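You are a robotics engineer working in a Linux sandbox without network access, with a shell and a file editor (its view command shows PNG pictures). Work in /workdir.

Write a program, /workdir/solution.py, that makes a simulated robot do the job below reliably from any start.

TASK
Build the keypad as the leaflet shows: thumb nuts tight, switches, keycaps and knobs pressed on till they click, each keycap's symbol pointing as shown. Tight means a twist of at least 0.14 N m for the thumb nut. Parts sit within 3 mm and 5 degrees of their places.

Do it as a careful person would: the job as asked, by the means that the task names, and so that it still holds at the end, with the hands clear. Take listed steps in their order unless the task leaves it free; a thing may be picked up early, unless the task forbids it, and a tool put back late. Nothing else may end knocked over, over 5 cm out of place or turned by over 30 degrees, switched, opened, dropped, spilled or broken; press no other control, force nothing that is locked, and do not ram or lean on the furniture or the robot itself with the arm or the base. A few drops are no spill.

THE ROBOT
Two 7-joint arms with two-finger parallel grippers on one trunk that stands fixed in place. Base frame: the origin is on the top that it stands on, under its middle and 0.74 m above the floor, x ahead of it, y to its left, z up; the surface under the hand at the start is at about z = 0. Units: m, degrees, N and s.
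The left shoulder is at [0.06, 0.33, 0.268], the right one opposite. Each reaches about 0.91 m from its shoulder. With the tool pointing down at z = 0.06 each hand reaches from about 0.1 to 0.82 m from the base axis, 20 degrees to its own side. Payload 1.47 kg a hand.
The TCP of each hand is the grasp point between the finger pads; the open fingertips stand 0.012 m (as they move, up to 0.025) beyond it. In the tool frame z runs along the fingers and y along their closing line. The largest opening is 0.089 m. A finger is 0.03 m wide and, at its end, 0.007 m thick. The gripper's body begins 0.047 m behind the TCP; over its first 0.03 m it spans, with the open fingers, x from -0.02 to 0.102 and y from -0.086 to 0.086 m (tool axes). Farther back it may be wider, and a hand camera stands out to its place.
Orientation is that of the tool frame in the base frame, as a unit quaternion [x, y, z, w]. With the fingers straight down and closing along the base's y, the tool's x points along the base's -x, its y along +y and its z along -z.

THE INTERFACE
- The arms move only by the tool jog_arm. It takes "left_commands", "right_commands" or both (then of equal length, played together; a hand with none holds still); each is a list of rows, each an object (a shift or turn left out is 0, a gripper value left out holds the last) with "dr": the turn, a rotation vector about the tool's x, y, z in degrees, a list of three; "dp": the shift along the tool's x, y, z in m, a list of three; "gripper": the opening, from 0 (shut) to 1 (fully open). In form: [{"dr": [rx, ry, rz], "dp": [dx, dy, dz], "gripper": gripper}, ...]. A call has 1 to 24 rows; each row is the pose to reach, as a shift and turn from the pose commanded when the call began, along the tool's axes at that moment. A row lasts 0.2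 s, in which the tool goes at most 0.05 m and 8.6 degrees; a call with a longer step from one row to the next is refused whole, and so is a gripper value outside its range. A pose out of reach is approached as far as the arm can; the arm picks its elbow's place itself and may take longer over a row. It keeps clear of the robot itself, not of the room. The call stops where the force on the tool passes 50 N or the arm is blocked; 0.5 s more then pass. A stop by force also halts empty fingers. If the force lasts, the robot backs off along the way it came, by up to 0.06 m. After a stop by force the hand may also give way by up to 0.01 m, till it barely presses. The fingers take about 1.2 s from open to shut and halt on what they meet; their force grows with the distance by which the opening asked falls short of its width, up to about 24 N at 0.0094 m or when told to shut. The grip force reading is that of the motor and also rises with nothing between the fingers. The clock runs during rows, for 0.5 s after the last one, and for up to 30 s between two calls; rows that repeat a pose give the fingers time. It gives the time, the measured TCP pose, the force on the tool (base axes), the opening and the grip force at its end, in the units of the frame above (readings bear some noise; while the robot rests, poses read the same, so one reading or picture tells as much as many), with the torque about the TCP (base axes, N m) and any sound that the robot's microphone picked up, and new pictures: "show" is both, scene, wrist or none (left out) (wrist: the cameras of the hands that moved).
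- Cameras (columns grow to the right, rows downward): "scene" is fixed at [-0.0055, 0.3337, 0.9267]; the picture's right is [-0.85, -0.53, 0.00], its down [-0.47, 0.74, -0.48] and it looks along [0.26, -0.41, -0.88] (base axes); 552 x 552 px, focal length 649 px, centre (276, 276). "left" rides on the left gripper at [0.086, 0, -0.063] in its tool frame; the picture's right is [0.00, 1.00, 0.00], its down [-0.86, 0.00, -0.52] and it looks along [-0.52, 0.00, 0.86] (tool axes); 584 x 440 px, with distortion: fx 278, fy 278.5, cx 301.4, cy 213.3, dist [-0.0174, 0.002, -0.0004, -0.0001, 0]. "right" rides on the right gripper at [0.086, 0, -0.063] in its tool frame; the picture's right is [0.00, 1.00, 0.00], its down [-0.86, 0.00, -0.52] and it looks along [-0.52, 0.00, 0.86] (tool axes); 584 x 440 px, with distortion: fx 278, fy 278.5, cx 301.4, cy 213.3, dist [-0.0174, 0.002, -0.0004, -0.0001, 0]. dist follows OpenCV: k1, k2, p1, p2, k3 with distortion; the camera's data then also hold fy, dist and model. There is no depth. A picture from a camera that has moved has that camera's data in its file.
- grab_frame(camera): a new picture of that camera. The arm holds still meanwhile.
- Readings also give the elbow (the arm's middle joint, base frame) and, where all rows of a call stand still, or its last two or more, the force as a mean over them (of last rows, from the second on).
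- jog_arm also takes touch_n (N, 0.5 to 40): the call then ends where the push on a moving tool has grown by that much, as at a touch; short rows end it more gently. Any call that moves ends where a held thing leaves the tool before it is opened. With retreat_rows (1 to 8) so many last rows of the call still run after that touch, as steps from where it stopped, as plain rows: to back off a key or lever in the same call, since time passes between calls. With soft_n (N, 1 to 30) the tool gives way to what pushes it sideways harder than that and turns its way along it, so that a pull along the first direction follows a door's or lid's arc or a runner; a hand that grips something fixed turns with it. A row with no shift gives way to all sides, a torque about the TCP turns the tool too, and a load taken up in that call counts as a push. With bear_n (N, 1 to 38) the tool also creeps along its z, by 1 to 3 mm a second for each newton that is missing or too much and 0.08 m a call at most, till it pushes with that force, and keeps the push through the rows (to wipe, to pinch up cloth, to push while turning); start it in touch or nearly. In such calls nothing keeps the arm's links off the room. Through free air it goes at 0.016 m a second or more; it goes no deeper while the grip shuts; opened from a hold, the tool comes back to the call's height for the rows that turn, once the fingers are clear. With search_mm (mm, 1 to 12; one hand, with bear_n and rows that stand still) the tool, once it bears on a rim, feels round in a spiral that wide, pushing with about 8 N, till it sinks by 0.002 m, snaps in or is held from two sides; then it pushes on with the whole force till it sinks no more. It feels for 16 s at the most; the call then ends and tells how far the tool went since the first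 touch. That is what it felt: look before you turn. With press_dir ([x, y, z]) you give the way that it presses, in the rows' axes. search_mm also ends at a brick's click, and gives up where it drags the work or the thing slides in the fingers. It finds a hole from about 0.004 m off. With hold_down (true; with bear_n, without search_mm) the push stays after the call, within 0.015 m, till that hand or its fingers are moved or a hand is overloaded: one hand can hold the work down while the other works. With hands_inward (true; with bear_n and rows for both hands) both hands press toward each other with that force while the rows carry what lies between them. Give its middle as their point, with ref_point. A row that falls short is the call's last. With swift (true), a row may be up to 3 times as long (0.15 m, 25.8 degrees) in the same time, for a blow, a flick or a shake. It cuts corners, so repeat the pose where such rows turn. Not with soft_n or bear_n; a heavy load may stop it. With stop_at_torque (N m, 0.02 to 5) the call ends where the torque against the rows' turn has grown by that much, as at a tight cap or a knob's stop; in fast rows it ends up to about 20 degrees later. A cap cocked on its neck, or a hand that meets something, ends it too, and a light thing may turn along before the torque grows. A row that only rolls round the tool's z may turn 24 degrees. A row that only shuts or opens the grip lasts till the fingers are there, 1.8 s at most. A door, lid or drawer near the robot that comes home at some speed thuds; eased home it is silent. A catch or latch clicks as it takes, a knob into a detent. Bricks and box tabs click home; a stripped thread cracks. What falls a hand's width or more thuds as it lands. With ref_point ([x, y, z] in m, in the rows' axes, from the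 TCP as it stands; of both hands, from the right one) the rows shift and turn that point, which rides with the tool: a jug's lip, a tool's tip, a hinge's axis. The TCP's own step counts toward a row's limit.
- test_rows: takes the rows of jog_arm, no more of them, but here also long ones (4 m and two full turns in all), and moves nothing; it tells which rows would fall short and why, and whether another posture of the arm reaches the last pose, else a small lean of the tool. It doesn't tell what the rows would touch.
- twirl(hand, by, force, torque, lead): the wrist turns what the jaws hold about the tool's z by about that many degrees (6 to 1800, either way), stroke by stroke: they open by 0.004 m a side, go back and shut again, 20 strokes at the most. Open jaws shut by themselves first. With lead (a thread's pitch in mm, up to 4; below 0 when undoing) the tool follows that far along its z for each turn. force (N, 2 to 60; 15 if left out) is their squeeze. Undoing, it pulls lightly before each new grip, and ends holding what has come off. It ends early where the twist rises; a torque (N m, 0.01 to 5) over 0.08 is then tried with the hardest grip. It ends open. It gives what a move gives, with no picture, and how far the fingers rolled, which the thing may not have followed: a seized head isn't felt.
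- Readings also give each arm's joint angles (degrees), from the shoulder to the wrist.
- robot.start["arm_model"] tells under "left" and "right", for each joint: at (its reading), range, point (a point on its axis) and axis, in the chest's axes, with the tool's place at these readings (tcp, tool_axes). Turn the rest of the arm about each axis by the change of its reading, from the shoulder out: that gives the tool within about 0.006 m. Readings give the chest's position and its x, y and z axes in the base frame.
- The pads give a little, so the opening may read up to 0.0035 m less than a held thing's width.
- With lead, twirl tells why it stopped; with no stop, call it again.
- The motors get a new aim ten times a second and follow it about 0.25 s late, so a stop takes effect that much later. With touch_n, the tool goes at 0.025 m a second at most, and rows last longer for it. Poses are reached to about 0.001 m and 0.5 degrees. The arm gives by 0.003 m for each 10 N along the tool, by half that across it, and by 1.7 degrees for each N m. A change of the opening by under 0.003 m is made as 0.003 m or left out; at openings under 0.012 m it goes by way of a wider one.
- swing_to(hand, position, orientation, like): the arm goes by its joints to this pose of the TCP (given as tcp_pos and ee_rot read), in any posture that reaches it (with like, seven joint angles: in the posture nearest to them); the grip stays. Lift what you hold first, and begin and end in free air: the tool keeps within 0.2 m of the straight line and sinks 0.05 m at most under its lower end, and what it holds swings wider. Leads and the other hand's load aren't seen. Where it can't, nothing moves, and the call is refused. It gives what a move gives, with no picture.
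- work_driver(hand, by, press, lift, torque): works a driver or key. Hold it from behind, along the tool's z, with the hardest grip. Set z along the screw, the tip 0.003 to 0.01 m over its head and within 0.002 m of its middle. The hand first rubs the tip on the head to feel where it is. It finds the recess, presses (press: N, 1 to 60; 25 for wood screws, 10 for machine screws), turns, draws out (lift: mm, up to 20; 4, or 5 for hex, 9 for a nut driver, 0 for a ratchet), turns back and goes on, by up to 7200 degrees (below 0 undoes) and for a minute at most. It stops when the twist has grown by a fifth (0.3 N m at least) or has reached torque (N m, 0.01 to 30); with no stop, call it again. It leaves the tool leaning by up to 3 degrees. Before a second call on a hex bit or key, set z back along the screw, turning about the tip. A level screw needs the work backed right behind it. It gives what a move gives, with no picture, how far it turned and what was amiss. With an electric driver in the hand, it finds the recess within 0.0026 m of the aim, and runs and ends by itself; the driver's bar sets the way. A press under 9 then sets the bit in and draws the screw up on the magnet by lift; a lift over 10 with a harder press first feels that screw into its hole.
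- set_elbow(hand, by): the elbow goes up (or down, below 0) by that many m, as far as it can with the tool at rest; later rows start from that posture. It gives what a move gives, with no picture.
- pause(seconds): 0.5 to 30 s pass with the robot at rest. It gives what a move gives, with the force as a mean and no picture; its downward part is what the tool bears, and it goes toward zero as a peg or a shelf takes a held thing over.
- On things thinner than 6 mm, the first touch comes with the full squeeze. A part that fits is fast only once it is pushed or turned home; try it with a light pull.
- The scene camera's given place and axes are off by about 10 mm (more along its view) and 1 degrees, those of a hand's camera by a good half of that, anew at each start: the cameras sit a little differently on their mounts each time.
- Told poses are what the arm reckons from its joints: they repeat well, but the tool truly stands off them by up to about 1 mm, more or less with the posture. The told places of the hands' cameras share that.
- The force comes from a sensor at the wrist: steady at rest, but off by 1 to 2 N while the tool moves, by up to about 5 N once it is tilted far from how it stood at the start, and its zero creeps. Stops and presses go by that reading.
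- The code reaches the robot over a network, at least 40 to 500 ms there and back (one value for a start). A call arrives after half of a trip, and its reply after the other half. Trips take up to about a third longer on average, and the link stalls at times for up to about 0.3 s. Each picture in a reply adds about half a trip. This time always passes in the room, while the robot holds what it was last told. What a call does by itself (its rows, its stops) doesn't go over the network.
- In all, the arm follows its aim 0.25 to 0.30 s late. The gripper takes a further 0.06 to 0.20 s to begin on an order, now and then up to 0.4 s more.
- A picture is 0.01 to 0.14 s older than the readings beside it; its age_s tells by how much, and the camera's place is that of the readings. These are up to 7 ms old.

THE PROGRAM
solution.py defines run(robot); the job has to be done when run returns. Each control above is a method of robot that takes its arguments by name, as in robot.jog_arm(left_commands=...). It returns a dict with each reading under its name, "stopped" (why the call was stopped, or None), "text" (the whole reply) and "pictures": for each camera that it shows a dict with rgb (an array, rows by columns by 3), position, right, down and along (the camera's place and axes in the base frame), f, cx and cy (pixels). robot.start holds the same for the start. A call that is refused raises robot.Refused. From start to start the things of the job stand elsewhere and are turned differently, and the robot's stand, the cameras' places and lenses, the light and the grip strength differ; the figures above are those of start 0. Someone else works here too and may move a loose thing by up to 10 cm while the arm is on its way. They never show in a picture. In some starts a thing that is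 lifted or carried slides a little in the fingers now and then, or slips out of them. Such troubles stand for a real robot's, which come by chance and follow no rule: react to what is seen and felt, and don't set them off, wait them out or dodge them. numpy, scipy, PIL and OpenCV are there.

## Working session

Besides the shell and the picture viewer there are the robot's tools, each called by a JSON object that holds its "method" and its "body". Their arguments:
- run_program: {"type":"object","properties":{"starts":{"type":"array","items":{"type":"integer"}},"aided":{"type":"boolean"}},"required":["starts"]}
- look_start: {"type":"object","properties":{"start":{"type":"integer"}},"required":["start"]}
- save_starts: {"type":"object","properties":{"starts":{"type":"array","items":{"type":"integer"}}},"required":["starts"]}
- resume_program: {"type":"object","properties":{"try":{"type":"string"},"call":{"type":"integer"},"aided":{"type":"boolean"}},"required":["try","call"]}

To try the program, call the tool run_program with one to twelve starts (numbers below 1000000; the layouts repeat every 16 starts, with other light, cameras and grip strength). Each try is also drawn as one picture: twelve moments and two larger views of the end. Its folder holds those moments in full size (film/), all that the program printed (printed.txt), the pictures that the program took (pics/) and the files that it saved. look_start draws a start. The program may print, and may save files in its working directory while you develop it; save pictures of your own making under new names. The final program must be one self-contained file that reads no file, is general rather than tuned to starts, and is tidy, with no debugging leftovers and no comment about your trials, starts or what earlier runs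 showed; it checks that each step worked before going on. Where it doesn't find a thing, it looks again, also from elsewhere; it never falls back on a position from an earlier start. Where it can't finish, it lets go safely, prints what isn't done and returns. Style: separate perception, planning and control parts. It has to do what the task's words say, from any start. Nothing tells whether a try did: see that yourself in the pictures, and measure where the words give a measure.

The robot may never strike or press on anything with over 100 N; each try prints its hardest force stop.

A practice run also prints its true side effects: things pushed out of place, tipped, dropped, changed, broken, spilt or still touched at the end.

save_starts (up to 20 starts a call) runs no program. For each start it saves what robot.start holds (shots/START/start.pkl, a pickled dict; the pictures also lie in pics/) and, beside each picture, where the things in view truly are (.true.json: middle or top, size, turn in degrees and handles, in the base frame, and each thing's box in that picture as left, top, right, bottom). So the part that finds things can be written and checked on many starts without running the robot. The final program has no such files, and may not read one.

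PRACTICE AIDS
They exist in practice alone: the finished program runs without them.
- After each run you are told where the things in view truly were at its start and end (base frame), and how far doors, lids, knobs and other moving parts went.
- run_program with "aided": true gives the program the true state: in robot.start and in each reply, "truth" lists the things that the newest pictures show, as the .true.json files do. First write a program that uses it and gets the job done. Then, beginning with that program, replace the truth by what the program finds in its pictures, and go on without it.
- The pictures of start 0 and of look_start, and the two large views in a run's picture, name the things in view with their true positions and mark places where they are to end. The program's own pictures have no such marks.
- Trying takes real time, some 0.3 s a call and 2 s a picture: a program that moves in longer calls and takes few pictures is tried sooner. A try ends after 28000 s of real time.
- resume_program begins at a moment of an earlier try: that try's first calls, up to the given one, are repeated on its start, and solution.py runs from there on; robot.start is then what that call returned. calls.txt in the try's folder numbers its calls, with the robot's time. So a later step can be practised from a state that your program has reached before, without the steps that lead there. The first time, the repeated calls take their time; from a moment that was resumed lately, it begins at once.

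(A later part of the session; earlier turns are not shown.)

```bash
cd /workdir && cat src/b_models.py && cat exp/dev.py
```

```text
# ==========================================================================
# Models of the parts and of the hand
# ==========================================================================
# Each part's frame lies under its middle. The keypad's x runs to the right
# (toward the knobs) and its y to the back (away from the orange stripe).

CASE_TOP, BOARD_TOP, PLATE_FOOT, PLATE_TOP = 20, 22, 24, 27
STUD_TOP, STEM_TOP, SHAFT_TOP = 35, 37, 39
CAP_HEIGHT = 11
STUDS = ((-84, 0), (84, 0))
SHAFTS = ((44, 16), (44, -16))
KEYS = tuple((x, y) for y in (18, -18) for x in (-52, -24, 4))

# The symbols, each drawn pointing as the leaflet's view from above shows it.
ARROW = np.array([(-4.5, -1.4), (0.2, -1.4), (0.2, -3.9), (5.2, 0), (0.2, 3.9), (0.2, 1.4),
                  (-4.5, 1.4)])
SYMBOLS = {
    "red": -ARROW,
    "green": ARROW,
    "yellow": np.array([(0, -4.8), (2.5, 0), (2.5, 4.5), (-2.5, 4.5), (-2.5, 0)]),
    "white": np.array([(-3.0, -4.2), (4.8, 0), (-3.0, 4.2)]),
    "blue": ARROW[:, ::-1] * (-1, 1),
    "purple": np.array([(-3.0, -4.9), (-0.9, -4.9), (-0.9, -0.4), (5.2, 2.1), (-3.0, 4.9)]),
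}
CAP_COLOURS = tuple(SYMBOLS)
DARK_SYMBOLS = ("yellow", "white")


def case_shape():
    shape = Shape(2)
    shape.body(rectangle(98, 31), 0.5, CASE_TOP, foot=0.3, sides=0.5)
    shape.mark(cross(40.5, 13.5, 11.9, 25.9), CASE_TOP)
    for x, y in STUDS:
        shape.body(circle(2.5, x, y, 16), CASE_TOP, 33.7, foot=0, top=0.3)
    return shape


def add_encoders(shape, z):
    for x, y in SHAFTS:
        shape.body(rectangle(5.5, 5.5, x, y), z + 2, z + 7.1, foot=0, top=0.5, sides=0)
        shape.body(circle(3, x, y, 16), z + 7.1, z + 18.2, foot=0, top=0.3, sides=0.5)


def board_shape():
    shape = Shape(2)
    shape.body(rectangle(94.9, 28.95), 0, 2, foot=0, sides=0, top=0.6)
    add_encoders(shape, 0)
    for x, y in KEYS:
        shape.mark(rectangle(7, 7, x, y), 2, ridge=True)
    for x, y in STUDS:
        shape.mark(circle(3, x, y, 12), 2)
    for x, y in itertools.product((-70, -10, 68), (-24, 24)):
        shape.mark(circle(2.5, x, y, 12), 4)
    shape.mark(rectangle(5.1, 5.1, 24, 0), 2.4)
    return shape


def plate_shape():
    shape = Shape(2)
    shape.body(rectangle(95.05, 29.05), 0, 3, foot=0, sides=0)
    for x, y in KEYS + SHAFTS:
        shape.mark(rectangle(7, 7, x, y), 3)
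    for x, y in STUDS:
        shape.mark(circle(2.8, x, y, 12), 3)
    return shape


def weight_shape():
    shape = Shape(2)
    shape.body(rectangle(39.9, 12.95), 0.5, 8.3)
    return shape


def round_shape(profile, bore):
    """A turned part, by its radii and heights from the foot up."""
    shape = Shape(1)
    for (r_low, z_low), (r_high, z_high) in zip(profile, profile[1:]):
        shape.body(circle(r_low), z_low, z_high, circle(r_high), foot=float(z_low == 0))
    shape.mark(circle(bore, corners=12), 0, up=-1)
    return shape


def switch_shape():
    shape = Shape(1)
    shape.body(rectangle(5.8, 5.8), 0, 1.6, rectangle(6.9, 6.9), top=0.3)
    shape.body(rectangle(6.9, 6.9), 1.6, 5, foot=0, top=0)
    shape.body(rectangle(7.8, 7.8), 5, 5.6, foot=0.3, top=0.3, sides=0)
    shape.body(rectangle(7.2, 7.2), 5.6, 11.1, rectangle(6.5, 6.5), foot=0)
    shape.body(circle(2, corners=4), 11.1, 15, foot=0, top=0, sides=0.5)
    shape.mark(cross(2, 0.7, 0.7, 2), 15)
    return shape


def cap_shape(symbol=None):
    shape = Shape(1)
    shape.body(rectangle(8.9, 8.9), 0.2, 4, top=0)
    shape.body(rectangle(8.9, 8.9), 4, 10.6, rectangle(7.55, 7.55), foot=0, top=0.5)
    skirt, crown = shape.solids
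    for i in range(4):
        shape.line(crown.low[i], crown.low[(i + 1) % 4], skirt.sides[i], crown.sides[i],
                   outline_only=True)
    shape.mark(rectangle(3.3, 3.3), 0.2, up=-1)
    if symbol is not None:
        shape.mark(symbol, CAP_HEIGHT)
    return shape


SHAPES = {"case": case_shape(), "board": board_shape(), "plate": plate_shape(),
          "weight": weight_shape(), "switch": switch_shape(), "cap": cap_shape(),
          "nut": round_shape(((6.95, 0), (6.95, 2), (10.9, 3), (10.9, 12), (9.9, 13)), 3.4),
          "knob": round_shape(((9.9, 0), (9.9, 14), (8.9, 15)), 4.2)}
SHAPES.update({colour: cap_shape(symbol) for colour, symbol in SYMBOLS.items()})

LARGE = ("case", "weight", "board", "plate")
SMALL = ("nut", "switch", "knob") + CAP_COLOURS
ROUND = ("nut", "knob")
WIDE = ("case", "board", "plate")
COUNTS = {kind: 1 for kind in LARGE + CAP_COLOURS} | {"nut": 2, "switch": 6, "knob": 2}
RESTING_TILTS = {"nut": (0, 35, 90, 180), "knob": (0, 35, 90, 180),
                 "switch": (0, 35, 74, 102, 144), "cap": (0, 35, 90, 101, 180)}


@dataclass(frozen=True)
class Site:
    """A part's place on the keypad. Its foot would meet a rim at the height rim; below the
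    height entered it has found its way in, and at z it is home."""
    kind: str
    x: float
    y: float
    rim: float
    entered: float
    z: float

    @property
    def seat(self):
        return shift(self.x * MM, self.y * MM, self.z * MM)

    @property
    def release(self):
        """Where the fingers let go; they can't follow the weight to the floor of its pocket."""
        return shift(z=(self.entered - self.z) * MM * (self.kind == "weight")) @ self.seat


WEIGHT_SITE = Site("weight", 0, 0, CASE_TOP, 18, 11)
BOARD_SITE = Site("board", 0, 0, STUD_TOP, 22, CASE_TOP)
PLATE_SITE = Site("plate", 0, 0, SHAFT_TOP, 26, PLATE_FOOT)
NUT_SITES = [Site("nut", x, y, STUD_TOP, 32.7, PLATE_TOP) for x, y in STUDS]
CLICK_SITES = (
    [Site("switch", x, y, PLATE_TOP, 24.3, BOARD_TOP) for x, y in KEYS]
    + [Site(colour, x, y, STEM_TOP, 36, 33.5) for colour, (x, y) in zip(CAP_COLOURS, KEYS)]
    + [Site("knob", x, y, SHAFT_TOP, 37.8, 29.5) for x, y in SHAFTS])
SITES = [WEIGHT_SITE, BOARD_SITE, PLATE_SITE] + NUT_SITES + CLICK_SITES

# Where the fingers close on a large part: x, y, height of the tips, yaw, width, a cost, and
# whether the part can be fitted in that grip. On a small part: height of the tips, width.
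LARGE_HOLDS = {
    "case": [(x, 0, 5, yaw, 62, abs(x) / 25, False) for x in (0, 25, -25) for yaw in (0, 180)],
    "weight": [(x, 0, 4, yaw, 26, abs(x) / 25, abs(x) < 20)
               for x in (0, 15, -15, 30, -30) for yaw in (0, 180)],
    "board": [(44, 0, 8, yaw, 38, 0, yaw == 0) for yaw in (0, 180)]
    + [(x, y, 8.5, yaw, 6, 1.5, False) for x, y in SHAFTS for yaw in (90, 270)],
    "plate": [(x, 0, -1.5, yaw, 58, abs(x) / 25, True) for x in (0, 20, -20) for yaw in (0, 180)],
}
SMALL_HOLDS = {"nut": (3.5, 21.8), "knob": (4, 19.8), "switch": (6.5, 14.2), "cap": (2, 17.8)}

# Colours against the grey mat: log(red / green), log(blue / green), log(brightness).
BRASS, BLACK = (0.29, -1.0, -0.1), (0.04, -0.02, -0.65)
TINTS = {"mat": (0, 0, 0), "wood": (0.2, -0.49, 0), "case": (-0.17, 0.29, -0.46),
         "board": (-0.7, -0.49, -0.42), "plate": (0.04, -0.07, 0.32), "weight": BRASS,
         "nut": BRASS, "switch": BLACK, "knob": BLACK, "red": (1.05, -0.11, -0.25),
         "green": (-0.78, -0.63, -0.25), "yellow": (0.17, -1.25, 0.05),
         "white": (0.03, -0.05, 0.6), "blue": (-0.4, 0.68, -0.05), "purple": (0.48, 0.74, 0)}

FULL_OPENING = 0.089
CAMERA_MOUNT = make_pose(
    np.array([(0, 1, 0), (-0.8559, 0, -0.5171), (-0.5171, 0, 0.8559)]).T, (0.086, 0, -0.063))


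def tip_reach(opening):
    """How far the fingertips stand beyond the TCP; they swing on links of 55 mm."""
    return -0.0298 + np.sqrt(0.055 ** 2 - (opening / 2 - 0.009) ** 2)


def finger_solids(opening):
    """The fingers and their links in the tool frame."""
    tip, pad = tip_reach(opening) / MM, opening / 2 / MM
    solids = []
    for side in (1, -1):
        solids.append(Solid(rectangle(16, 7, 0, side * (pad + 7)), tip - 42,
                            rectangle(16, 4, 0, side * (pad + 4)), tip - 1.5))
        solids.append(Solid(rectangle(19, 28, 0, side * (pad + 28)), tip - 80,
                            rectangle(19, 9, 0, side * (pad + 11)), tip - 37))
    return solids


@functools.lru_cache(maxsize=256)
def hand_points(opening):
    """Points all over the hand in the tool frame, with a margin in front of its hard body."""
    def slab(z, xs, ys):
        return np.array([(x, side * y, z) for x in xs for y in ys for side in (1, -1)])

    tip, pad = tip_reach(opening) / MM, opening / 2 / MM
    across = np.linspace(-15, 15, 9)
    slabs = [slab(tip - back, across, np.linspace(pad, pad + thick, 3))
             for back, thick in ((0, 7), (7, 8), (16, 9), (28, 12))]
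    slabs.append(slab(tip - 45, across[::4], np.linspace(pad, pad + 26, 3)))
    for z, step in ((-41, 7), (-77, 20)):
        slabs.append(slab(z, np.arange(-22, 24, step), np.arange(max(pad + 44, 54), 0, -step)))
        slabs.append(slab(z, np.arange(104, 24, -step), np.arange(46, 0, -step)))
    for z, radius in ((-100, 42), (-150, 42), (-200, 55), (-270, 55)):
        slabs.append(np.column_stack([circle(radius, corners=12), np.full(12, z)]))
    return np.vstack(slabs) * MM


def finger_outline():
    """The outline of the open fingers as the hand's camera sees it, in the tool frame."""
    lines = np.array([
        [(-14.07, 44.32, 6.19), (-14.23, 44.39, -23.51)],
        [(10.45, 44.24, 10.18), (-7.90, 44.28, 10.20)],
        [(15.72, 52.35, 9.57), (15.35, 47.96, 10.17)],
        [(16.72, 50.86, -2.56), (16.75, 50.80, 8.03)],
        [(8.49, 58.06, -27.43), (9.02, 57.54, -6.60)],
        [(14.13, 57.16, -28.97), (14.28, 53.45, -28.15)]]) * MM
    shape = Shape(1)
    for start, end in lines:
        shape.line(start, end, (0, 0, -1), (0, 0, -1))
        shape.line(end * (1, -1, 1), start * (1, -1, 1), (0, 0, -1), (0, 0, -1))
    return shape

# ---------------------------------------------------------------- development only
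import pickle, os, time, traceback
np.set_printoptions(suppress=True, linewidth=220, precision=2)
KIND={'keypad case':'case','switch plate':'plate','circuit board':'board','brass weight':'weight','key switch':'switch','thumb nut':'nut','dial knob':'knob'}
def kind_of(t): return KIND.get(t['name'],t['name'].split()[0])
class Spy:
    def __init__(s, robot):
        s.r=robot; s.start=robot.start; s.Refused=robot.Refused; s.n=0; s.truth=robot.start.get('truth'); s.t=0
    def __getattr__(s, name):
        f=getattr(s.r,name)
        def call(**kw):
            s.n+=1
            try: r=f(**kw)
            except s.Refused as e: log('REFUSED',name,str(e)[:200]); raise
            if r.get('truth'): s.truth=r['truth']
            s.t=r.get('t',s.t)
            if name=='test_rows':
                if 'every row is in reach' not in r['text']: log('  short',re.sub(r'hand would fall short: row [\d, ]+ \(| \(1 is at the shoulder\)','',re.sub(r'\s+',' ',r['text']))[:80])
            elif name!='grab_frame':
                ex=[l.replace("the force on the tool changed by as much as was asked; the commanded pose now lies on the row's line, as far along as the tool got",'touch').replace('; the commanded pose is now the measured one','') for l in r['text'].split('\n') if not l.startswith(('left_','right_','chest','t:','left joints','right joints','stops so far'))]
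                h=kw.get('hand') or ('left' if 'left_commands' in kw else 'right')
                if ex or 'bear_n' in kw or 'touch_n' in kw or name!='jog_arm':
                    a=JOB.arms[h]; s_=''
                    if a.load and JOB.room.case is not None:
                        P=make_pose(Rotation.from_quat(r[h+'_ee_rot']).as_matrix(),r[h+'_tcp_pos']); s_='part %s'%pp(invert(JOB.room.case.pose)@P@a.load.held)
                    log('  ',name[:5],h[0],{k:v for k,v in kw.items() if 'commands' not in k and k not in('hand','lead','like','position','orientation')},'z %.1f'%(r[h+'_tcp_pos'][2]*1e3),'F',r[h+'_wrist_force'],'w %.1f'%(1e3*r[h+'_grip_width']),s_,[x[:200] for x in ex])
            return r
        return call
SPY=JOB=None; LOG=open('log.txt','w'); NV=[0]
def log(*a): print(f'[{SPY.n} {SPY.t:.0f}s v{NV[0]-1}]',*a,file=LOG,flush=True)
def pp(p): return np.r_[p[:3,3]*1e3,rotation_vector(p@turn('z',-yaw_of(p)))[:2],yaw_of(p)]
def near_truth(part):
    T=[t for t in SPY.truth or [] if kind_of(t)==part.kind]
    if not T: return ''
    t=min(T,key=lambda t:np.linalg.norm(t['centre']-part.middle[:3,3])); return 'true d%s yaw %s tilt %s'%((t['centre']-part.middle[:3,3])*1e3,t['yaw'],t['tilt'])
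def room_state(r):
    P=lambda p: None if p is None else (p.kind,p.pose)
    return dict(case=P(r.case),fitted=[SITES.index(s) for s in r.fitted],loose=[P(p) for p in r.loose],on_site=P(r.on_site),failed=list(r.failed_grasps),mirages=list(r.mirages))
def hook(cls,name,after=None,before=None):
    f=getattr(cls,name) if not isinstance(cls,dict) else cls[name]
    def g(*a,**k):
        c=before(*a,**k) if before else None
        r=f(*a,**k)
        if after: after(r,c,*a,**k)
        return r
    if isinstance(cls,dict): cls[name]=g
    else: setattr(cls,name,g)
def _look(v,c,a):
    v.index=NV[0]; NV[0]+=1; L=a.load
    pickle.dump(dict(pic=v.picture,hand=a.hand,tool=v.tool,opening=v.opening,mount=a.lens.mount,grey=a.lens.grey,truth=SPY.truth,n=SPY.n,room=room_state(JOB.room),load=L and (L.part.kind,L.held,L.seen),joints=a.reading('joint angles')),open(f'view{v.index:03d}.pkl','wb'))
hook(Arm,'look',_look)
def _follow(r,c,a,path,*x,**k):
    if not r and not a.reply['stopped']: log('  NOT ARRIVED',a.hand,pp(invert(path[-1])@a.pose),'J',a.reading('joint angles'),'rows',len(path))
hook(Arm,'follow',_follow)
def _closer(r,c,p,views,bl): log('  closer',p.kind,r,'sup %.2f'%support(p.shape,p.pose,views,bl),'d',pp(invert(c)@p.pose),'z %.1f'%(p.pose[2,3]*1e3),'col %.2f'%colour_share(p,views,bl),near_truth(p),
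    *(['sym',np.array([w[0] for w in read_symbol(p.kind,p.pose,views[-1:],bl)[:2]])] if p.kind in CAP_COLOURS else []))
hook(Part,'look_closer',_closer,lambda p,*a:p.pose)
def _track(r,c,room,views,guess=None,blockers=()): log('  track',r,'sup %.2f'%support(room.keypad,room.case.pose,views,blockers),'d',pp(invert(c)@room.case.pose)[[0,1,2,5]],'z %.1f'%(room.case.pose[2,3]*1e3))
hook(Room,'track_keypad',_track,lambda r,*a,**k:r.case.pose)
def _inspect(r,c,room,site,views): log('  inspect',site.kind,*(['none'] if r is None else [pp(invert(room.case.pose@site.seat)@r.pose),'sup %.2f'%support(r.shape,r.pose,views),'col %.2f'%colour_share(r,views),near_truth(r)]))
hook(Room,'inspect',_inspect)
def _inhand(r,c,part,held,view,resting): log('  inhand',part.kind,'rest' if resting else 'air','sup %.2f'%r[0],'d(tool)',(r[1][:3,3]-held[:3,3])*1e3,rotation_vector(r[1]@invert(held)),near_truth(Part(part.kind,view.tool@r[1])))
hook(globals(),'see_in_hand',_inhand)
def _survey(r,c,job,site=None):
    room=job.room; log('SURVEY',job.surveys,'cpu %.0f'%(time.process_time()-c),'views',len(job.views),'case',room.case and pp(room.case.pose)[[0,1,2,5]],'missing',{k:room.missing(k) for k in COUNTS if room.missing(k)},'odd',[(p.kind,pp(p.pose)) for p in room.loose if tilt_of(p.pose)>3 or p.toppled or p.pose[2,3]>0.004])
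    pickle.dump(dict(room=room_state(room),clutter=room.clutter,views=[v.index for v in job.views],lens={h:(a.lens.mount,a.lens.grey) for h,a in job.arms.items()}),open(f'survey{job.surveys}.pkl','wb'))
hook(Job,'survey',_survey,lambda *a:time.process_time())
def _choose(r,c,job,parts,site): p,g=r; log('CHOOSE',p.kind,pp(p.pose)[[0,1,2,5]],g.hand,g.purpose,'cost %.1f'%g.cost,'head %.0f wrist %.0f tilt %.0f'%(heading(g.tool),wrist_angle(g.hand,g.tool),tilt_of(g.tool)),'open %.0f'%(g.opening*1e3),'spin %.0f'%g.spin,'span %.3f'%stretch(g.hand,g.tool))
hook(Job,'choose',_choose)
hook(Job,'set_down',lambda r,c,job,arm,flip=False: log('SET DOWN',c.kind,pp(c.pose),'flip' if flip else ''),lambda job,arm,flip=False: arm.load.part)
hook(Job,'feel_top',lambda r,c,*a: log('  top %.1f'%r))
def _step(job,step,site=None):
    k=len(STEPS); STEPS.append(0); log('STEP',k,step.__name__,site and (site.kind,site.x,site.y),'call',SPY.n)
    pickle.dump(dict(n=SPY.n,room=room_state(job.room),clutter=job.room.clutter,surveys=job.surveys,stale=job.stale,busy=job.busy_hand,arms={h:(a.aim,a.aim_samples,a.lens.mount,a.lens.grey) for h,a in job.arms.items()}),open(f'step{k:02d}.pkl','wb'))
STEPS=[]; hook(Job,'persist',None,_step)
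_si=Setback.__init__
def _sinit(s,*a): _si(s,*a); log('SETBACK',*a)
Setback.__init__=_sinit
def load_room(room,d):
    P=lambda p: None if p is None else Part(*p)
    room.case,room.loose=P(d['case']),[P(p) for p in d['loose']]; room.failed_grasps,room.mirages=d['failed'],d['mirages']
    for i in d['fitted']: room.take_in(SITES[i])
    room.on_site=P(d['on_site'])
ATTEMPTS=4; RESUME=None; LAST=99; EXPERIMENT=None
_ji=Job.__init__
def _jinit(job,robot):
    global JOB; _ji(job,robot); JOB=job
    first=0
    if RESUME:
        first=RESUME[1]; d=pickle.load(open(f'/workdir/runs/{RESUME[0]}/step{first:02d}.pkl','rb')); SPY.n=d['n']; STEPS.extend([0]*first)
        load_room(job.room,d['room']); job.room.clutter=d['clutter']; job.surveys,job.stale,job.busy_hand=d['surveys'],d['stale'],d['busy']
        for h,a in job.arms.items(): a.aim,a.aim_samples,a.lens.mount,a.lens.grey=d['arms'][h]
    steps=list(job.steps())[first:LAST+1]; job.steps=lambda: steps
    if EXPERIMENT: EXPERIMENT(job)
Job.__init__=_jinit
_run=run
def run(robot):
    global SPY; SPY=Spy(robot); t0=time.time()
    try: _run(SPY)
    except Exception: log(traceback.format_exc()); print(traceback.format_exc()[-900:])
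    log('END real %.0f cpu %.0f'%(time.time()-t0,time.process_time()))
```

```bash
cd /workdir && cat src/c_views.py && cat exp/lib.py exp/mk.sh exp/x_drop.py exp/t67.py
```

```text
# ==========================================================================
# Perception: pictures, and fitting models to their edges
# ==========================================================================

def sample(image, pixels, interpolation=cv2.INTER_LINEAR):
    """The image's values at pixels of any array shape."""
    flat = pixels.reshape(-1, 2).astype(np.float32)
    padded = np.resize(flat, (-(-len(flat) // 1024) * 1024, 2)) if len(flat) else np.zeros((1024, 2))
    values = cv2.remap(image, padded.reshape(-1, 1024, 2).astype(np.float32), None, interpolation)
    return values.reshape(len(padded), -1)[:len(flat)].reshape(pixels.shape[:-1] + image.shape[2:])


def gradients(image, blur):
    smooth = cv2.GaussianBlur(image, (0, 0), blur)
    return cv2.Scharr(smooth, -1, 1, 0, scale=1 / 32), cv2.Scharr(smooth, -1, 0, 1, scale=1 / 32)


def direction_field(gx, gy, floor):
    """Edge directions as doubled-angle vectors whose length saturates at 1."""
    xx, yy, xy = (np.mean(a * b, axis=2) for a, b in ((gx, gx), (gy, gy), (gx, gy)))
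    return np.dstack([xx - yy, 2 * xy]) / (xx + yy + floor ** 2)[..., None]


class Lens:
    """What is known of one hand's camera."""

    def __init__(self):
        self.mount = CAMERA_MOUNT.copy()
        self.grey = np.array([0.0, 0.0, np.log(100)])


class View:
    """One picture of a hand's camera, with the pose of the tool that took it."""

    EDGE_FLOOR = 2.5

    def __init__(self, picture, lens, tool, opening):
        self.picture, self.lens, self.tool, self.opening = picture, lens, tool, opening
        self.rgb = picture["rgb"].astype(np.float32)
        self.size = np.array(self.rgb.shape[1::-1])
        self.focal = np.array([picture["f"], picture.get("fy", picture["f"])])
        self.centre = np.array([picture["cx"], picture["cy"]])
        self.distortion = np.array(picture.get("dist", np.zeros(5)), float)
        self.lifted = 255 * (self.rgb / 255) ** 0.8
        self.gx, self.gy = gradients(self.lifted, 0.6)
        self.blockers = [(solid, tool) for solid in finger_solids(opening)]
        self.fields, self.tints = {}, None

    @property
    def camera(self):
        return self.tool @ self.lens.mount

    @property
    def eye(self):
        return self.camera[:3, 3]

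    def to_pixels(self, local):
        """Pixels of points that are given in the camera's frame."""
        x, y = (local[..., i] / np.maximum(local[..., 2], 1e-4) for i in (0, 1))
        k1, k2, p1, p2, k3 = self.distortion[:5]
        r2 = np.minimum(x * x + y * y, 4.0)
        radial = 1 + r2 * (k1 + r2 * (k2 + r2 * k3))
        inside = r2 < 4.0
        bent = np.stack([x * radial + inside * (2 * p1 * x * y + p2 * (r2 + 2 * x * x)),
                         y * radial + inside * (p1 * (r2 + 2 * y * y) + 2 * p2 * x * y)], -1)
        return bent * self.focal + self.centre

    def project(self, points):
        return self.to_pixels(transform(invert(self.camera), points))

    def rays(self, pixels):
        matrix = np.array([(self.focal[0], 0, self.centre[0]), (0, self.focal[1], self.centre[1]),
                           (0, 0, 1)])
        flat = cv2.undistortPoints(np.reshape(pixels, (-1, 1, 2)).astype(float), matrix,
                                   self.distortion)[:, 0]
        return unit(np.column_stack([flat, np.ones(len(flat))]) @ self.camera[:3, :3].T)

    def hide_behind(self, shape, pose):
        self.blockers += [(solid, pose) for solid in shape.solids]

    def sees(self, points, blockers=(), margin=0.8 * MM):
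        """Which points lie in the picture and aren't hidden."""
        pixels = self.project(points)
        seen = np.all((pixels > 4) & (pixels < self.size - 5), axis=1)
        for solid, pose in itertools.chain(self.blockers, blockers):
            back = invert(pose)
            seen[seen] = ~solid.hides(transform(back, points[seen]), transform(back, self.eye),
                                      margin)
        return seen

    def clear_pixels(self, blockers=()):
        """A mask of the pixels that neither the hand nor the blockers cover."""
        mask = np.zeros(self.rgb.shape[:2], np.float32)
        mask[3:-30, 3:-3] = 1
        for solid, pose in itertools.chain(self.blockers, blockers):
            local = transform(invert(self.camera) @ pose, solid.corners)
            if local[:, 2].min() > 5 * MM:
                cv2.fillConvexPoly(mask, cv2.convexHull(self.to_pixels(local).astype(np.int32)), 0)
        return cv2.erode(mask, np.ones((3, 3)))

    def edge_field(self, blur):
        if blur not in self.fields:
            field = direction_field(self.gx, self.gy, self.EDGE_FLOOR)
            self.fields[blur] = cv2.GaussianBlur(field, (0, 0), blur)
        return self.fields[blur]


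class Outline:
    """The edges of a shape at a pose, as one view should show them."""

    def __init__(self, view, shape, pose, blockers=()):
        edges = shape.facing(transform(invert(pose), view.eye))
        edges = edges[view.sees(transform(pose, edges[:, :3]), blockers)]
        self.view, self.local = view, edges[:, :3]
        self.points = transform(pose, self.local)
        self.pixels = view.project(self.points)
        step = view.project(self.points + 1e-4 * edges[:, 3:6] @ pose[:3, :3].T) - self.pixels
        self.tangents = unit(step)
        self.normals = self.tangents[:, ::-1] * (1, -1)
        length = np.linalg.norm(step, axis=1) * edges[:, 12] / 1e-4
        self.weights = edges[:, 13] * np.minimum(length / 2, 1)
        self.ridge = edges[:, 15] > 0

    def measure(self, reach):
        """The way from each sample to the picture's nearest edge, and that edge's clarity."""
        steps = np.arange(-reach - 1.5, reach + 1.6, 0.5)
        line = self.pixels[:, None] + steps[None, :, None] * self.normals[:, None]
        pixels = np.stack([line + side * self.tangents[:, None] for side in (-0.7, 0.7)])
        gx, gy = (sample(g, pixels, cv2.INTER_CUBIC).mean(0) for g in (self.view.gx, self.view.gy))
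        across = gx * self.normals[:, None, :1] + gy * self.normals[:, None, 1:]
        along = gx * self.tangents[:, None, :1] + gy * self.tangents[:, None, 1:]
        light = across.mean(2)
        strength = np.where(self.ridge[:, None], np.maximum(light[:, :-4] - light[:, 4:], 0),
                            np.sqrt(np.mean(across ** 2, 2))[:, 2:-2])
        steps = steps[2:-2]
        inner = strength[:, 1:-1]
        peaks = (inner >= strength[:, :-2]) & (inner > strength[:, 2:])
        merit = peaks * inner * np.exp(-0.5 * (steps[1:-1] / (0.6 * reach)) ** 2)
        rows, best = np.arange(len(merit)), merit.argmax(1) + 1
        before, peak, after = (strength[rows, best + i] for i in (-1, 0, 1))
        bend = np.minimum(before - 2 * peak + after, -1e-6)
        offsets = steps[best] + 0.25 * np.clip((before - after) / bend, -1, 1)
        askew = np.mean(along[rows, best + 2] ** 2, 1)
        clarity = (merit.max(1) > 0) * peak ** 2 / (peak ** 2 + 2 * askew + View.EDGE_FLOOR ** 2)
        return offsets, clarity

    def pull(self, reach):
        """Each sample's way to its edge, and its weight in a robust fit."""
        offsets, clarity = self.measure(reach)
        return offsets, self.weights * clarity / (1 + (offsets / (0.3 * reach)) ** 2)

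    def slopes(self, pivot):
        """How each sample moves along its normal as the shape shifts or turns about pivot."""
        local = transform(invert(self.view.camera), self.points)
        flat = self.normals * self.view.focal
        slope = np.column_stack([flat, -np.sum(flat * local[:, :2], 1) / local[:, 2]])
        slope = slope / local[:, 2:] @ self.view.camera[:3, :3].T
        return np.hstack([slope, np.cross(self.points - pivot, slope)])


def play(xy=20.0, z=0.0, tilt=0.0, yaw=20.0):
    """How far a fit may stray from its first guess: millimetres and degrees."""
    return np.maximum(np.r_[xy * MM, xy * MM, z * MM, np.radians([tilt, tilt, yaw])], 1e-7)


def nudge(pose, vector):
    """A pose shifted, and turned about its own origin, along the axes of the room."""
    return make_pose(small_pose(vector)[:3, :3] @ pose[:3, :3], pose[:3, 3] + vector[:3])


def refine(shape, pose, views, freedom, reaches=(4, 3, 2, 1.5, 1.5), blockers=(), guess=None):
    """Moves the pose till the shape's edges lie on those in the views."""
    guess = pose if guess is None else guess
    prior = 0.3 / freedom ** 2
    for reach in reaches:
        strayed = np.r_[pose[:3, 3] - guess[:3, 3],
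                        np.radians(rotation_vector(pose @ invert(guess)))]
        normal, pull = np.diag(prior), -prior * strayed
        for view in views:
            outline = Outline(view, shape, pose, blockers)
            offsets, weights = outline.pull(reach)
            slopes = outline.slopes(pose[:3, 3])
            normal = normal + slopes.T @ (slopes * weights[:, None])
            pull = pull + slopes.T @ (weights * offsets)
        pose = nudge(pose, np.linalg.solve(normal, pull))
    return pose


def support(shape, pose, views, blockers=(), slack=0.9, least=8.0):
    """The share of the shape's visible edges that the views bear out."""
    found = total = 0.0
    for view in views:
        outline = Outline(view, shape, pose, blockers)
        offsets, clarity = outline.measure(slack + 0.6)
        found += np.sum(outline.weights * clarity * (np.abs(offsets) < slack))
        total += np.sum(outline.weights)
    return found / max(total, least)


def search(shape, pose, views, moves, blur=1.0, blockers=(), keep=1):
    """The best of the poses that the moves (shifts in the room) lead to, with their scores."""
    scores, total = np.zeros(len(moves)), 1e-6
    for view in views:
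        outline = Outline(view, shape, pose, blockers)
        used = np.flatnonzero(~outline.ridge)
        used = used[::max(1, len(used) // 120)]
        nx, ny = outline.normals[used].T
        wanted = np.stack([nx * nx - ny * ny, 2 * nx * ny], 1) * outline.weights[used, None]
        pixels = view.project(outline.points[used] + moves[:, None])
        scores += np.sum(sample(view.edge_field(blur), pixels) * wanted, axis=(1, 2))
        total += outline.weights[used].sum()
    return [(scores[i] / total, shift(*moves[i]) @ pose) for i in np.argsort(-scores)[:keep]]


def grid(reach, step, z_reach=0.0):
    """Shifts on a grid, for search(); in millimetres."""
    flat = np.arange(-(reach // step), reach // step + 1) * step
    rising = np.arange(-(z_reach // step), z_reach // step + 1) * step
    return np.array(list(itertools.product(flat, flat, rising))) * MM


def calibrate_on_fingers(views):
    """Finds how a camera sits on its hand from where its pictures show the open fingers."""
    lens = views[0].lens
    lens.mount = CAMERA_MOUNT
    picture = dict(views[0].picture, rgb=np.mean([view.rgb for view in views], 0))
    mean = View(picture, lens, np.eye(4), FULL_OPENING)
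    mean.blockers = []
    shape, moves = finger_outline(), grid(20, 2, 20)
    outline = Outline(mean, shape, np.eye(4))
    pixels = mean.project(outline.points[::2] + moves[:, None])
    gx, gy = (sample(g.mean(2), pixels) for g in gradients(mean.lifted, 2.5))
    outward = -gx * outline.normals[::2, 0] - gy * outline.normals[::2, 1]
    pose = shift(*moves[np.argmax(np.tanh(outward / 6).sum(1))])
    pose = refine(shape, pose, [mean], play(20, 20, 1, 1), (6, 5, 4, 3, 2, 1.5, 1.5, 1.5))
    quality = support(shape, pose, [mean])
    lens.mount = invert(pose) @ CAMERA_MOUNT
    return quality


def calibrate_on_parts(views, fits):
    """Turns a camera's mount about the TCP till its views agree on the fits (shape, pose)."""
    lens, poses = views[0].lens, [pose for _, pose in fits]
    freedom = np.concatenate([play(0, 0, 0.3, 0.3)] + [play(5, 5, 1, 2)] * len(fits))
    for reach in (6, 5, 4, 3, 2, 1.5, 1.5):
        normal, pull = np.diag(0.3 / freedom ** 2), np.zeros(len(freedom))
        for view, i in itertools.product(views, range(len(fits))):
            outline = Outline(view, fits[i][0], poses[i])
            offsets, weights = outline.pull(reach)
            slopes = np.zeros((len(offsets), len(freedom)))
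            slopes[:, 3:6] = -outline.slopes(view.tool[:3, 3])[:, 3:] @ view.tool[:3, :3]
            slopes[:, 6 * i + 6:6 * i + 12] = outline.slopes(poses[i][:3, 3])
            normal += slopes.T @ (slopes * weights[:, None])
            pull += slopes.T @ (weights * offsets)
        steps = np.linalg.solve(normal, pull).reshape(-1, 6)
        lens.mount = small_pose(steps[0]) @ lens.mount
        poses = [nudge(pose, step) for pose, step in zip(poses, steps[1:])]
import sys,pickle,glob,time; sys.path.insert(0,'/workdir/exp')
for f in sorted(glob.glob('/workdir/src/[a-z]_*.py')): exec(compile(open(f).read(),f,'exec'))
from mont import *
np.set_printoptions(suppress=True,linewidth=200,precision=2)
def draw(v,items,scale=3,box=None,col=None):
    im=cv2.resize((255*(v.rgb[:,:,::-1]/255.)**0.7).astype(np.uint8),None,fx=scale,fy=scale,interpolation=cv2.INTER_CUBIC); U=[]
    for shape,pose in items:
        o=Outline(v,shape,pose); off,cl=o.measure(1.5)
        if len(off): U.append(o.pixels)
        for u,a,c in zip(o.pixels,off,cl): cv2.circle(im,tuple(np.round((u+0.5)*scale-0.5).astype(int)),1 if scale>2 else 0,(0,255,0) if abs(a)<0.9 and c>0.4 else (0,0,255),-1)
    if box:
        c=((U[0].min(0)+U[0].max(0))/2*scale) if U else np.array(im.shape[1::-1])/2; im=cv2.getRectSubPix(im,box,tuple(map(float,c)))
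    return im
def load_views(run):
    L=pickle.load(open(f'/workdir/runs/{run}/log.pkl','rb')); lens={h:Lens() for h in HANDS}; V=[]
    for d in L:
        if d['hand'] in HANDS:
            v=View(d['pic'],lens[d['hand']],make_pose(d['R'],d['p']),d['w']); v.hand=d['hand']; v.name=d['name']; V.append(v)
    return L,V,lens
KIND={'keypad case':'case','switch plate':'plate','circuit board':'board','brass weight':'weight','key switch':'switch','thumb nut':'nut','dial knob':'knob'}
def truths(L):
    T={}
    for d in L:
        for t in d['truth'] or []:
            k=KIND.get(t['name'],t['name'].split()[0] if 'keycap' in t['name'] else None)
            if k: T[k,tuple(t['centre'])]=dict(t,kind=k)
    return list(T.values())
SURVEYS=['004_start0']+['006_start%d'%s for s in (1,2,3,5,6,9,11,13,14,15)]
def survey(run):
    P=pickle.load(open('/workdir/exp/prep.pkl','rb'))[run]; L,V,lens=load_views(run)
    for h in HANDS: lens[h].mount=P['mount'][h]; lens[h].grey=P['grey'][h]
    return V,P['T'],P['large']
def rundir(run):
    import os
    return f'/workdir/runs/{run}' if os.path.isdir(f'/workdir/runs/{run}') else sorted(glob.glob(f'/workdir/runs/{run}*'))[-1]
def get_room(d):
    room=Room(); P=lambda p: None if p is None else Part(*p)
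    room.case,room.loose=P(d['case']),[P(p) for p in d['loose']]; room.failed_grasps,room.mirages=d['failed'],d['mirages']
    for i in d['fitted']: room.take_in(SITES[i])
    room.on_site=P(d['on_site']); return room
def get_view(run,i,lens=None):
    d=pickle.load(open(f'{rundir(run)}/view{i:03d}.pkl','rb'))
    if lens is None: lens=Lens(); lens.mount,lens.grey=d['mount'],d['grey']
    elif isinstance(lens,dict): lens=lens[d['hand']]
    v=View(d['pic'],lens,d['tool'],d['opening']); v.d=d; v.hand=d['hand']; v.room=get_room(d['room']); v.index=i; return v
def get_survey(run,k):
    d=pickle.load(open(f'{rundir(run)}/survey{k}.pkl','rb')); lens={}
    for h in HANDS: lens[h]=Lens(); lens[h].mount,lens[h].grey=d['lens'][h]
    room=get_room(d['room']); room.clutter=d['clutter']
    return room,[get_view(run,i,lens) for i in d['views']],lens
def pp(p): return np.r_[p[:3,3]*1e3,rotation_vector(p@turn('z',-yaw_of(p)))[:2],yaw_of(p)]
#!/bin/bash
# mk.sh ["python lines"]: development build; mk.sh final: the plain program
cd /workdir
if [ "$1" = final ]; then cat src/[a-g]_*.py > solution.py; else cat src/[a-g]_*.py exp/dev.py > solution.py; for l in "$@"; do if [ -f "$l" ]; then cat "$l"; else echo "$l"; fi >> solution.py; done; fi
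python3 -m py_compile solution.py && python3 -m pyflakes solution.py 2>/dev/null | head
def drop_parts(job):
    def step(_):
        rng=np.random.default_rng(int(abs(job.arms['left'].pose[0,3])*1e5)); room=job.room; done=[]
        for kind in ('nut','knob','switch','red','white','nut','knob','switch','blue','switch'):
            parts=[p for p in room.loose if p.kind==kind and p not in done and not room.lying_on(p)]
            try:
                part,grasp=job.choose(parts,None)
                if not job.take(part,grasp): 
                    part,grasp=job.choose([part],None); assert job.take(part,grasp)
                arm=job.arms[grasp.hand]; ob=Obstacles(room,part)
                above=arm.fly([shift(z=0.045)@p for p in resting_places(arm.load,arm.hand,arm.aim,room)[:8]],ob)
                for pitch in (rng.uniform(35,62),30,15,0):
                    m=above@arm.load.held@part.shape.middle
                    t=shift(*m[:3,3])@turn('z',heading(above))@turn('y',pitch)@turn('z',-heading(above))@shift(*-m[:3,3])@above
                    if arm.reaches(straight_path(arm.aim,t)): break
                arm.move(t); arm.release(0.02); log('DROPPED',kind,'pitch %.0f'%pitch,pp(m)[:3]); arm.move(above); arm.rise(0.04)
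                part.pose=flat_pose(*m[:2,3],0,0); room.loose.append(part); done.append(part)
                area=np.float32(np.linalg.norm(MAP_POINTS-m[:2,3],axis=-1)<0.035)*0.02; room.clutter=np.maximum(room.clutter,area)
            except Setback: job.free_hands()
        job.survey()
    def close_views(_):
        T={}
        for v in job.views:
            for t in pickle.load(open(f'view{v.index:03d}.pkl','rb'))['truth']:
                if kind_of(t) in SMALL and t.get('tilt',0)>10: T[tuple(t['centre'])]=t
        for t in T.values():
            log('TOPPLED',kind_of(t),t['centre'],t['yaw'],t['tilt'])
    job.steps=lambda:[('drop',step,None),('views',close_views,None)]
EXPERIMENT=drop_parts
from lib import *
ims=[]
for run in sys.argv[1:]:
    room,V,lens=get_survey(run,2); T={}
    for v in V:
        for t in v.d['truth']: T[tuple(t['centre'])]=t
    def tr(p):
        t=min(T.values(),key=lambda t:np.linalg.norm(t['centre']-p.middle[:3,3])); d=(t['centre']-p.middle[:3,3])*1e3
        return '%s %s tilt %s'%(t['name'],d.round(),t['tilt']) if np.linalg.norm(d)<15 else '?'
    print(run)
    for kind in SMALL:
        if room.missing(kind):
            t=time.time(); n=room.missing(kind); S=room.find_strays(kind,V); print(' ',kind,n,'%.0fs'%(time.time()-t),len(S))
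            for j,(q,p) in enumerate(sorted(S,key=lambda s:-s[0])[:n+1]):
                pose=p.pose; print('     %.2f'%q,p in room.loose,(p.middle[:3,3]*1e3).round(),'tilt %.0f'%np.degrees(np.arccos(pose[2,2])),'low %.1f'%(p.corners[:,2].min()*1e3),tr(p))
```

```bash
cd /workdir && grep -n "^def \|^class \|^    def " src/a_geometry.py && sed -n '/^def tilt_of/,/^def gap/p' src/a_geometry.py && sed -n '/^def gap/,/^def /p' src/a_geometry.py && cat exp/ed.py exp/lg.sh && grep -h "TOPPLED" runs/028_start*/log.txt
```

```text
25:def make_pose(rotation=np.eye(3), position=(0, 0, 0)):
31:def shift(x=0.0, y=0.0, z=0.0):
35:def turn(axis, degrees):
39:def flat_pose(x, y, z, yaw):
43:def invert(pose):
47:def transform(pose, points):
51:def small_pose(vector):
56:def rotation_vector(pose):
60:def yaw_of(pose):
64:def tilt_of(pose):
68:def wrap(angle, period=360.0):
72:def gap(pose, other):
77:def unit(vectors):
81:def rectangle(half_x, half_y, x=0.0, y=0.0):
85:def circle(radius, x=0.0, y=0.0, corners=24):
90:def cross(arm_x, half_y, half_x, arm_y):
97:def lift_ring(outline, z):
101:class Solid:
104:    def __init__(self, low, z_low, high, z_high):
111:    def depth(self, points):
115:    def hides(self, points, eye, margin):
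124:class Shape:
127:    def __init__(self, spacing):
132:    def line(self, start, end, face_a, face_b, weight=1.0, outline_only=False, ridge=False):
141:    def mark(self, outline, z, up=1, **style):
147:    def body(self, low, z_low, z_high, high=None, foot=0.5, top=1.0, sides=1.0):
162:    def facing(self, eye):
172:    def add(self, other, pose):
183:    def corners(self):
187:    def size(self):
191:    def middle(self):
def tilt_of(pose):
    return np.degrees(np.arccos(min(1.0, abs(pose[2, 2]))))


def wrap(angle, period=360.0):
    return (angle + period / 2) % period - period / 2


def gap(pose, other):
def gap(pose, other):
    """The horizontal distance between two poses."""
    return np.linalg.norm(pose[:2, 3] - other[:2, 3])


def unit(vectors):
def sub(path, old, new, count=1):
    p='/workdir/src/'+path if '/' not in path else '/workdir/'+path
    s=open(p).read()
    assert s.count(old)>=1, ('missing', path, old[:70])
    assert count==0 or s.count(old)==count, ('count', s.count(old), old[:70])
    open(p,'w').write(s.replace(old,new))
def block(path, start, end, new):
    p='/workdir/src/'+path if '/' not in path else '/workdir/'+path
    s=open(p).read(); assert s.count(start)==1,('start',s.count(start),start); i=s.index(start); j=s.index(end,i+len(start)) if end else len(s)
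    open(p,'w').write(s[:i]+new+s[j:])
#!/bin/bash
# lg.sh run from-pattern [lines]: compact log
f=/workdir/runs/$1/log.txt; n=$(grep -n -m1 -- "${2:-STEP 0}" $f | cut -d: -f1)
tail -n +$n $f | head -${3:-60} | sed -E "s/stopped in row ([0-9]+) \((left|right) hand\): /r\1 /; s/\{'touch_n': ([0-9.]+)\}/t\1/; s/jog_a //; s/ +/ /g; s/\[ /[/g; s/ \]/]/g; s/ \[\]$//; s/ J \[.*//; s/-?0\. /0 /g" | cut -c1-${4:-200}
[303 416s v60] TOPPLED switch [0.341, 0.029, 0.007] 75.0 102
[303 416s v60] TOPPLED switch [0.208, 0.062, 0.007] 153.0 102
[303 416s v60] TOPPLED switch [0.405, 0.18, 0.009] -16.0 56
[303 416s v60] TOPPLED white [0.266, -0.231, 0.006] -109.0 180
[312 458s v60] TOPPLED switch [0.321, 0.168, 0.008] -61.0 74
[312 458s v60] TOPPLED switch [0.249, -0.158, 0.007] -14.0 102
[312 458s v60] TOPPLED switch [0.314, 0.212, 0.007] 92.0 144
[312 458s v60] TOPPLED red [0.287, -0.162, 0.009] -177.0 101
[312 458s v60] TOPPLED white [0.185, 0.022, 0.009] -105.0 101
[278 458s v57] TOPPLED nut [0.506, -0.323, 0.011] 31.0 90
[278 458s v57] TOPPLED nut [0.308, -0.27, 0.011] 145.0 90
[278 458s v57] TOPPLED switch [0.283, -0.118, 0.007] 157.0 102
[278 458s v57] TOPPLED white [0.205, 0.056, 0.009] -104.0 101
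```

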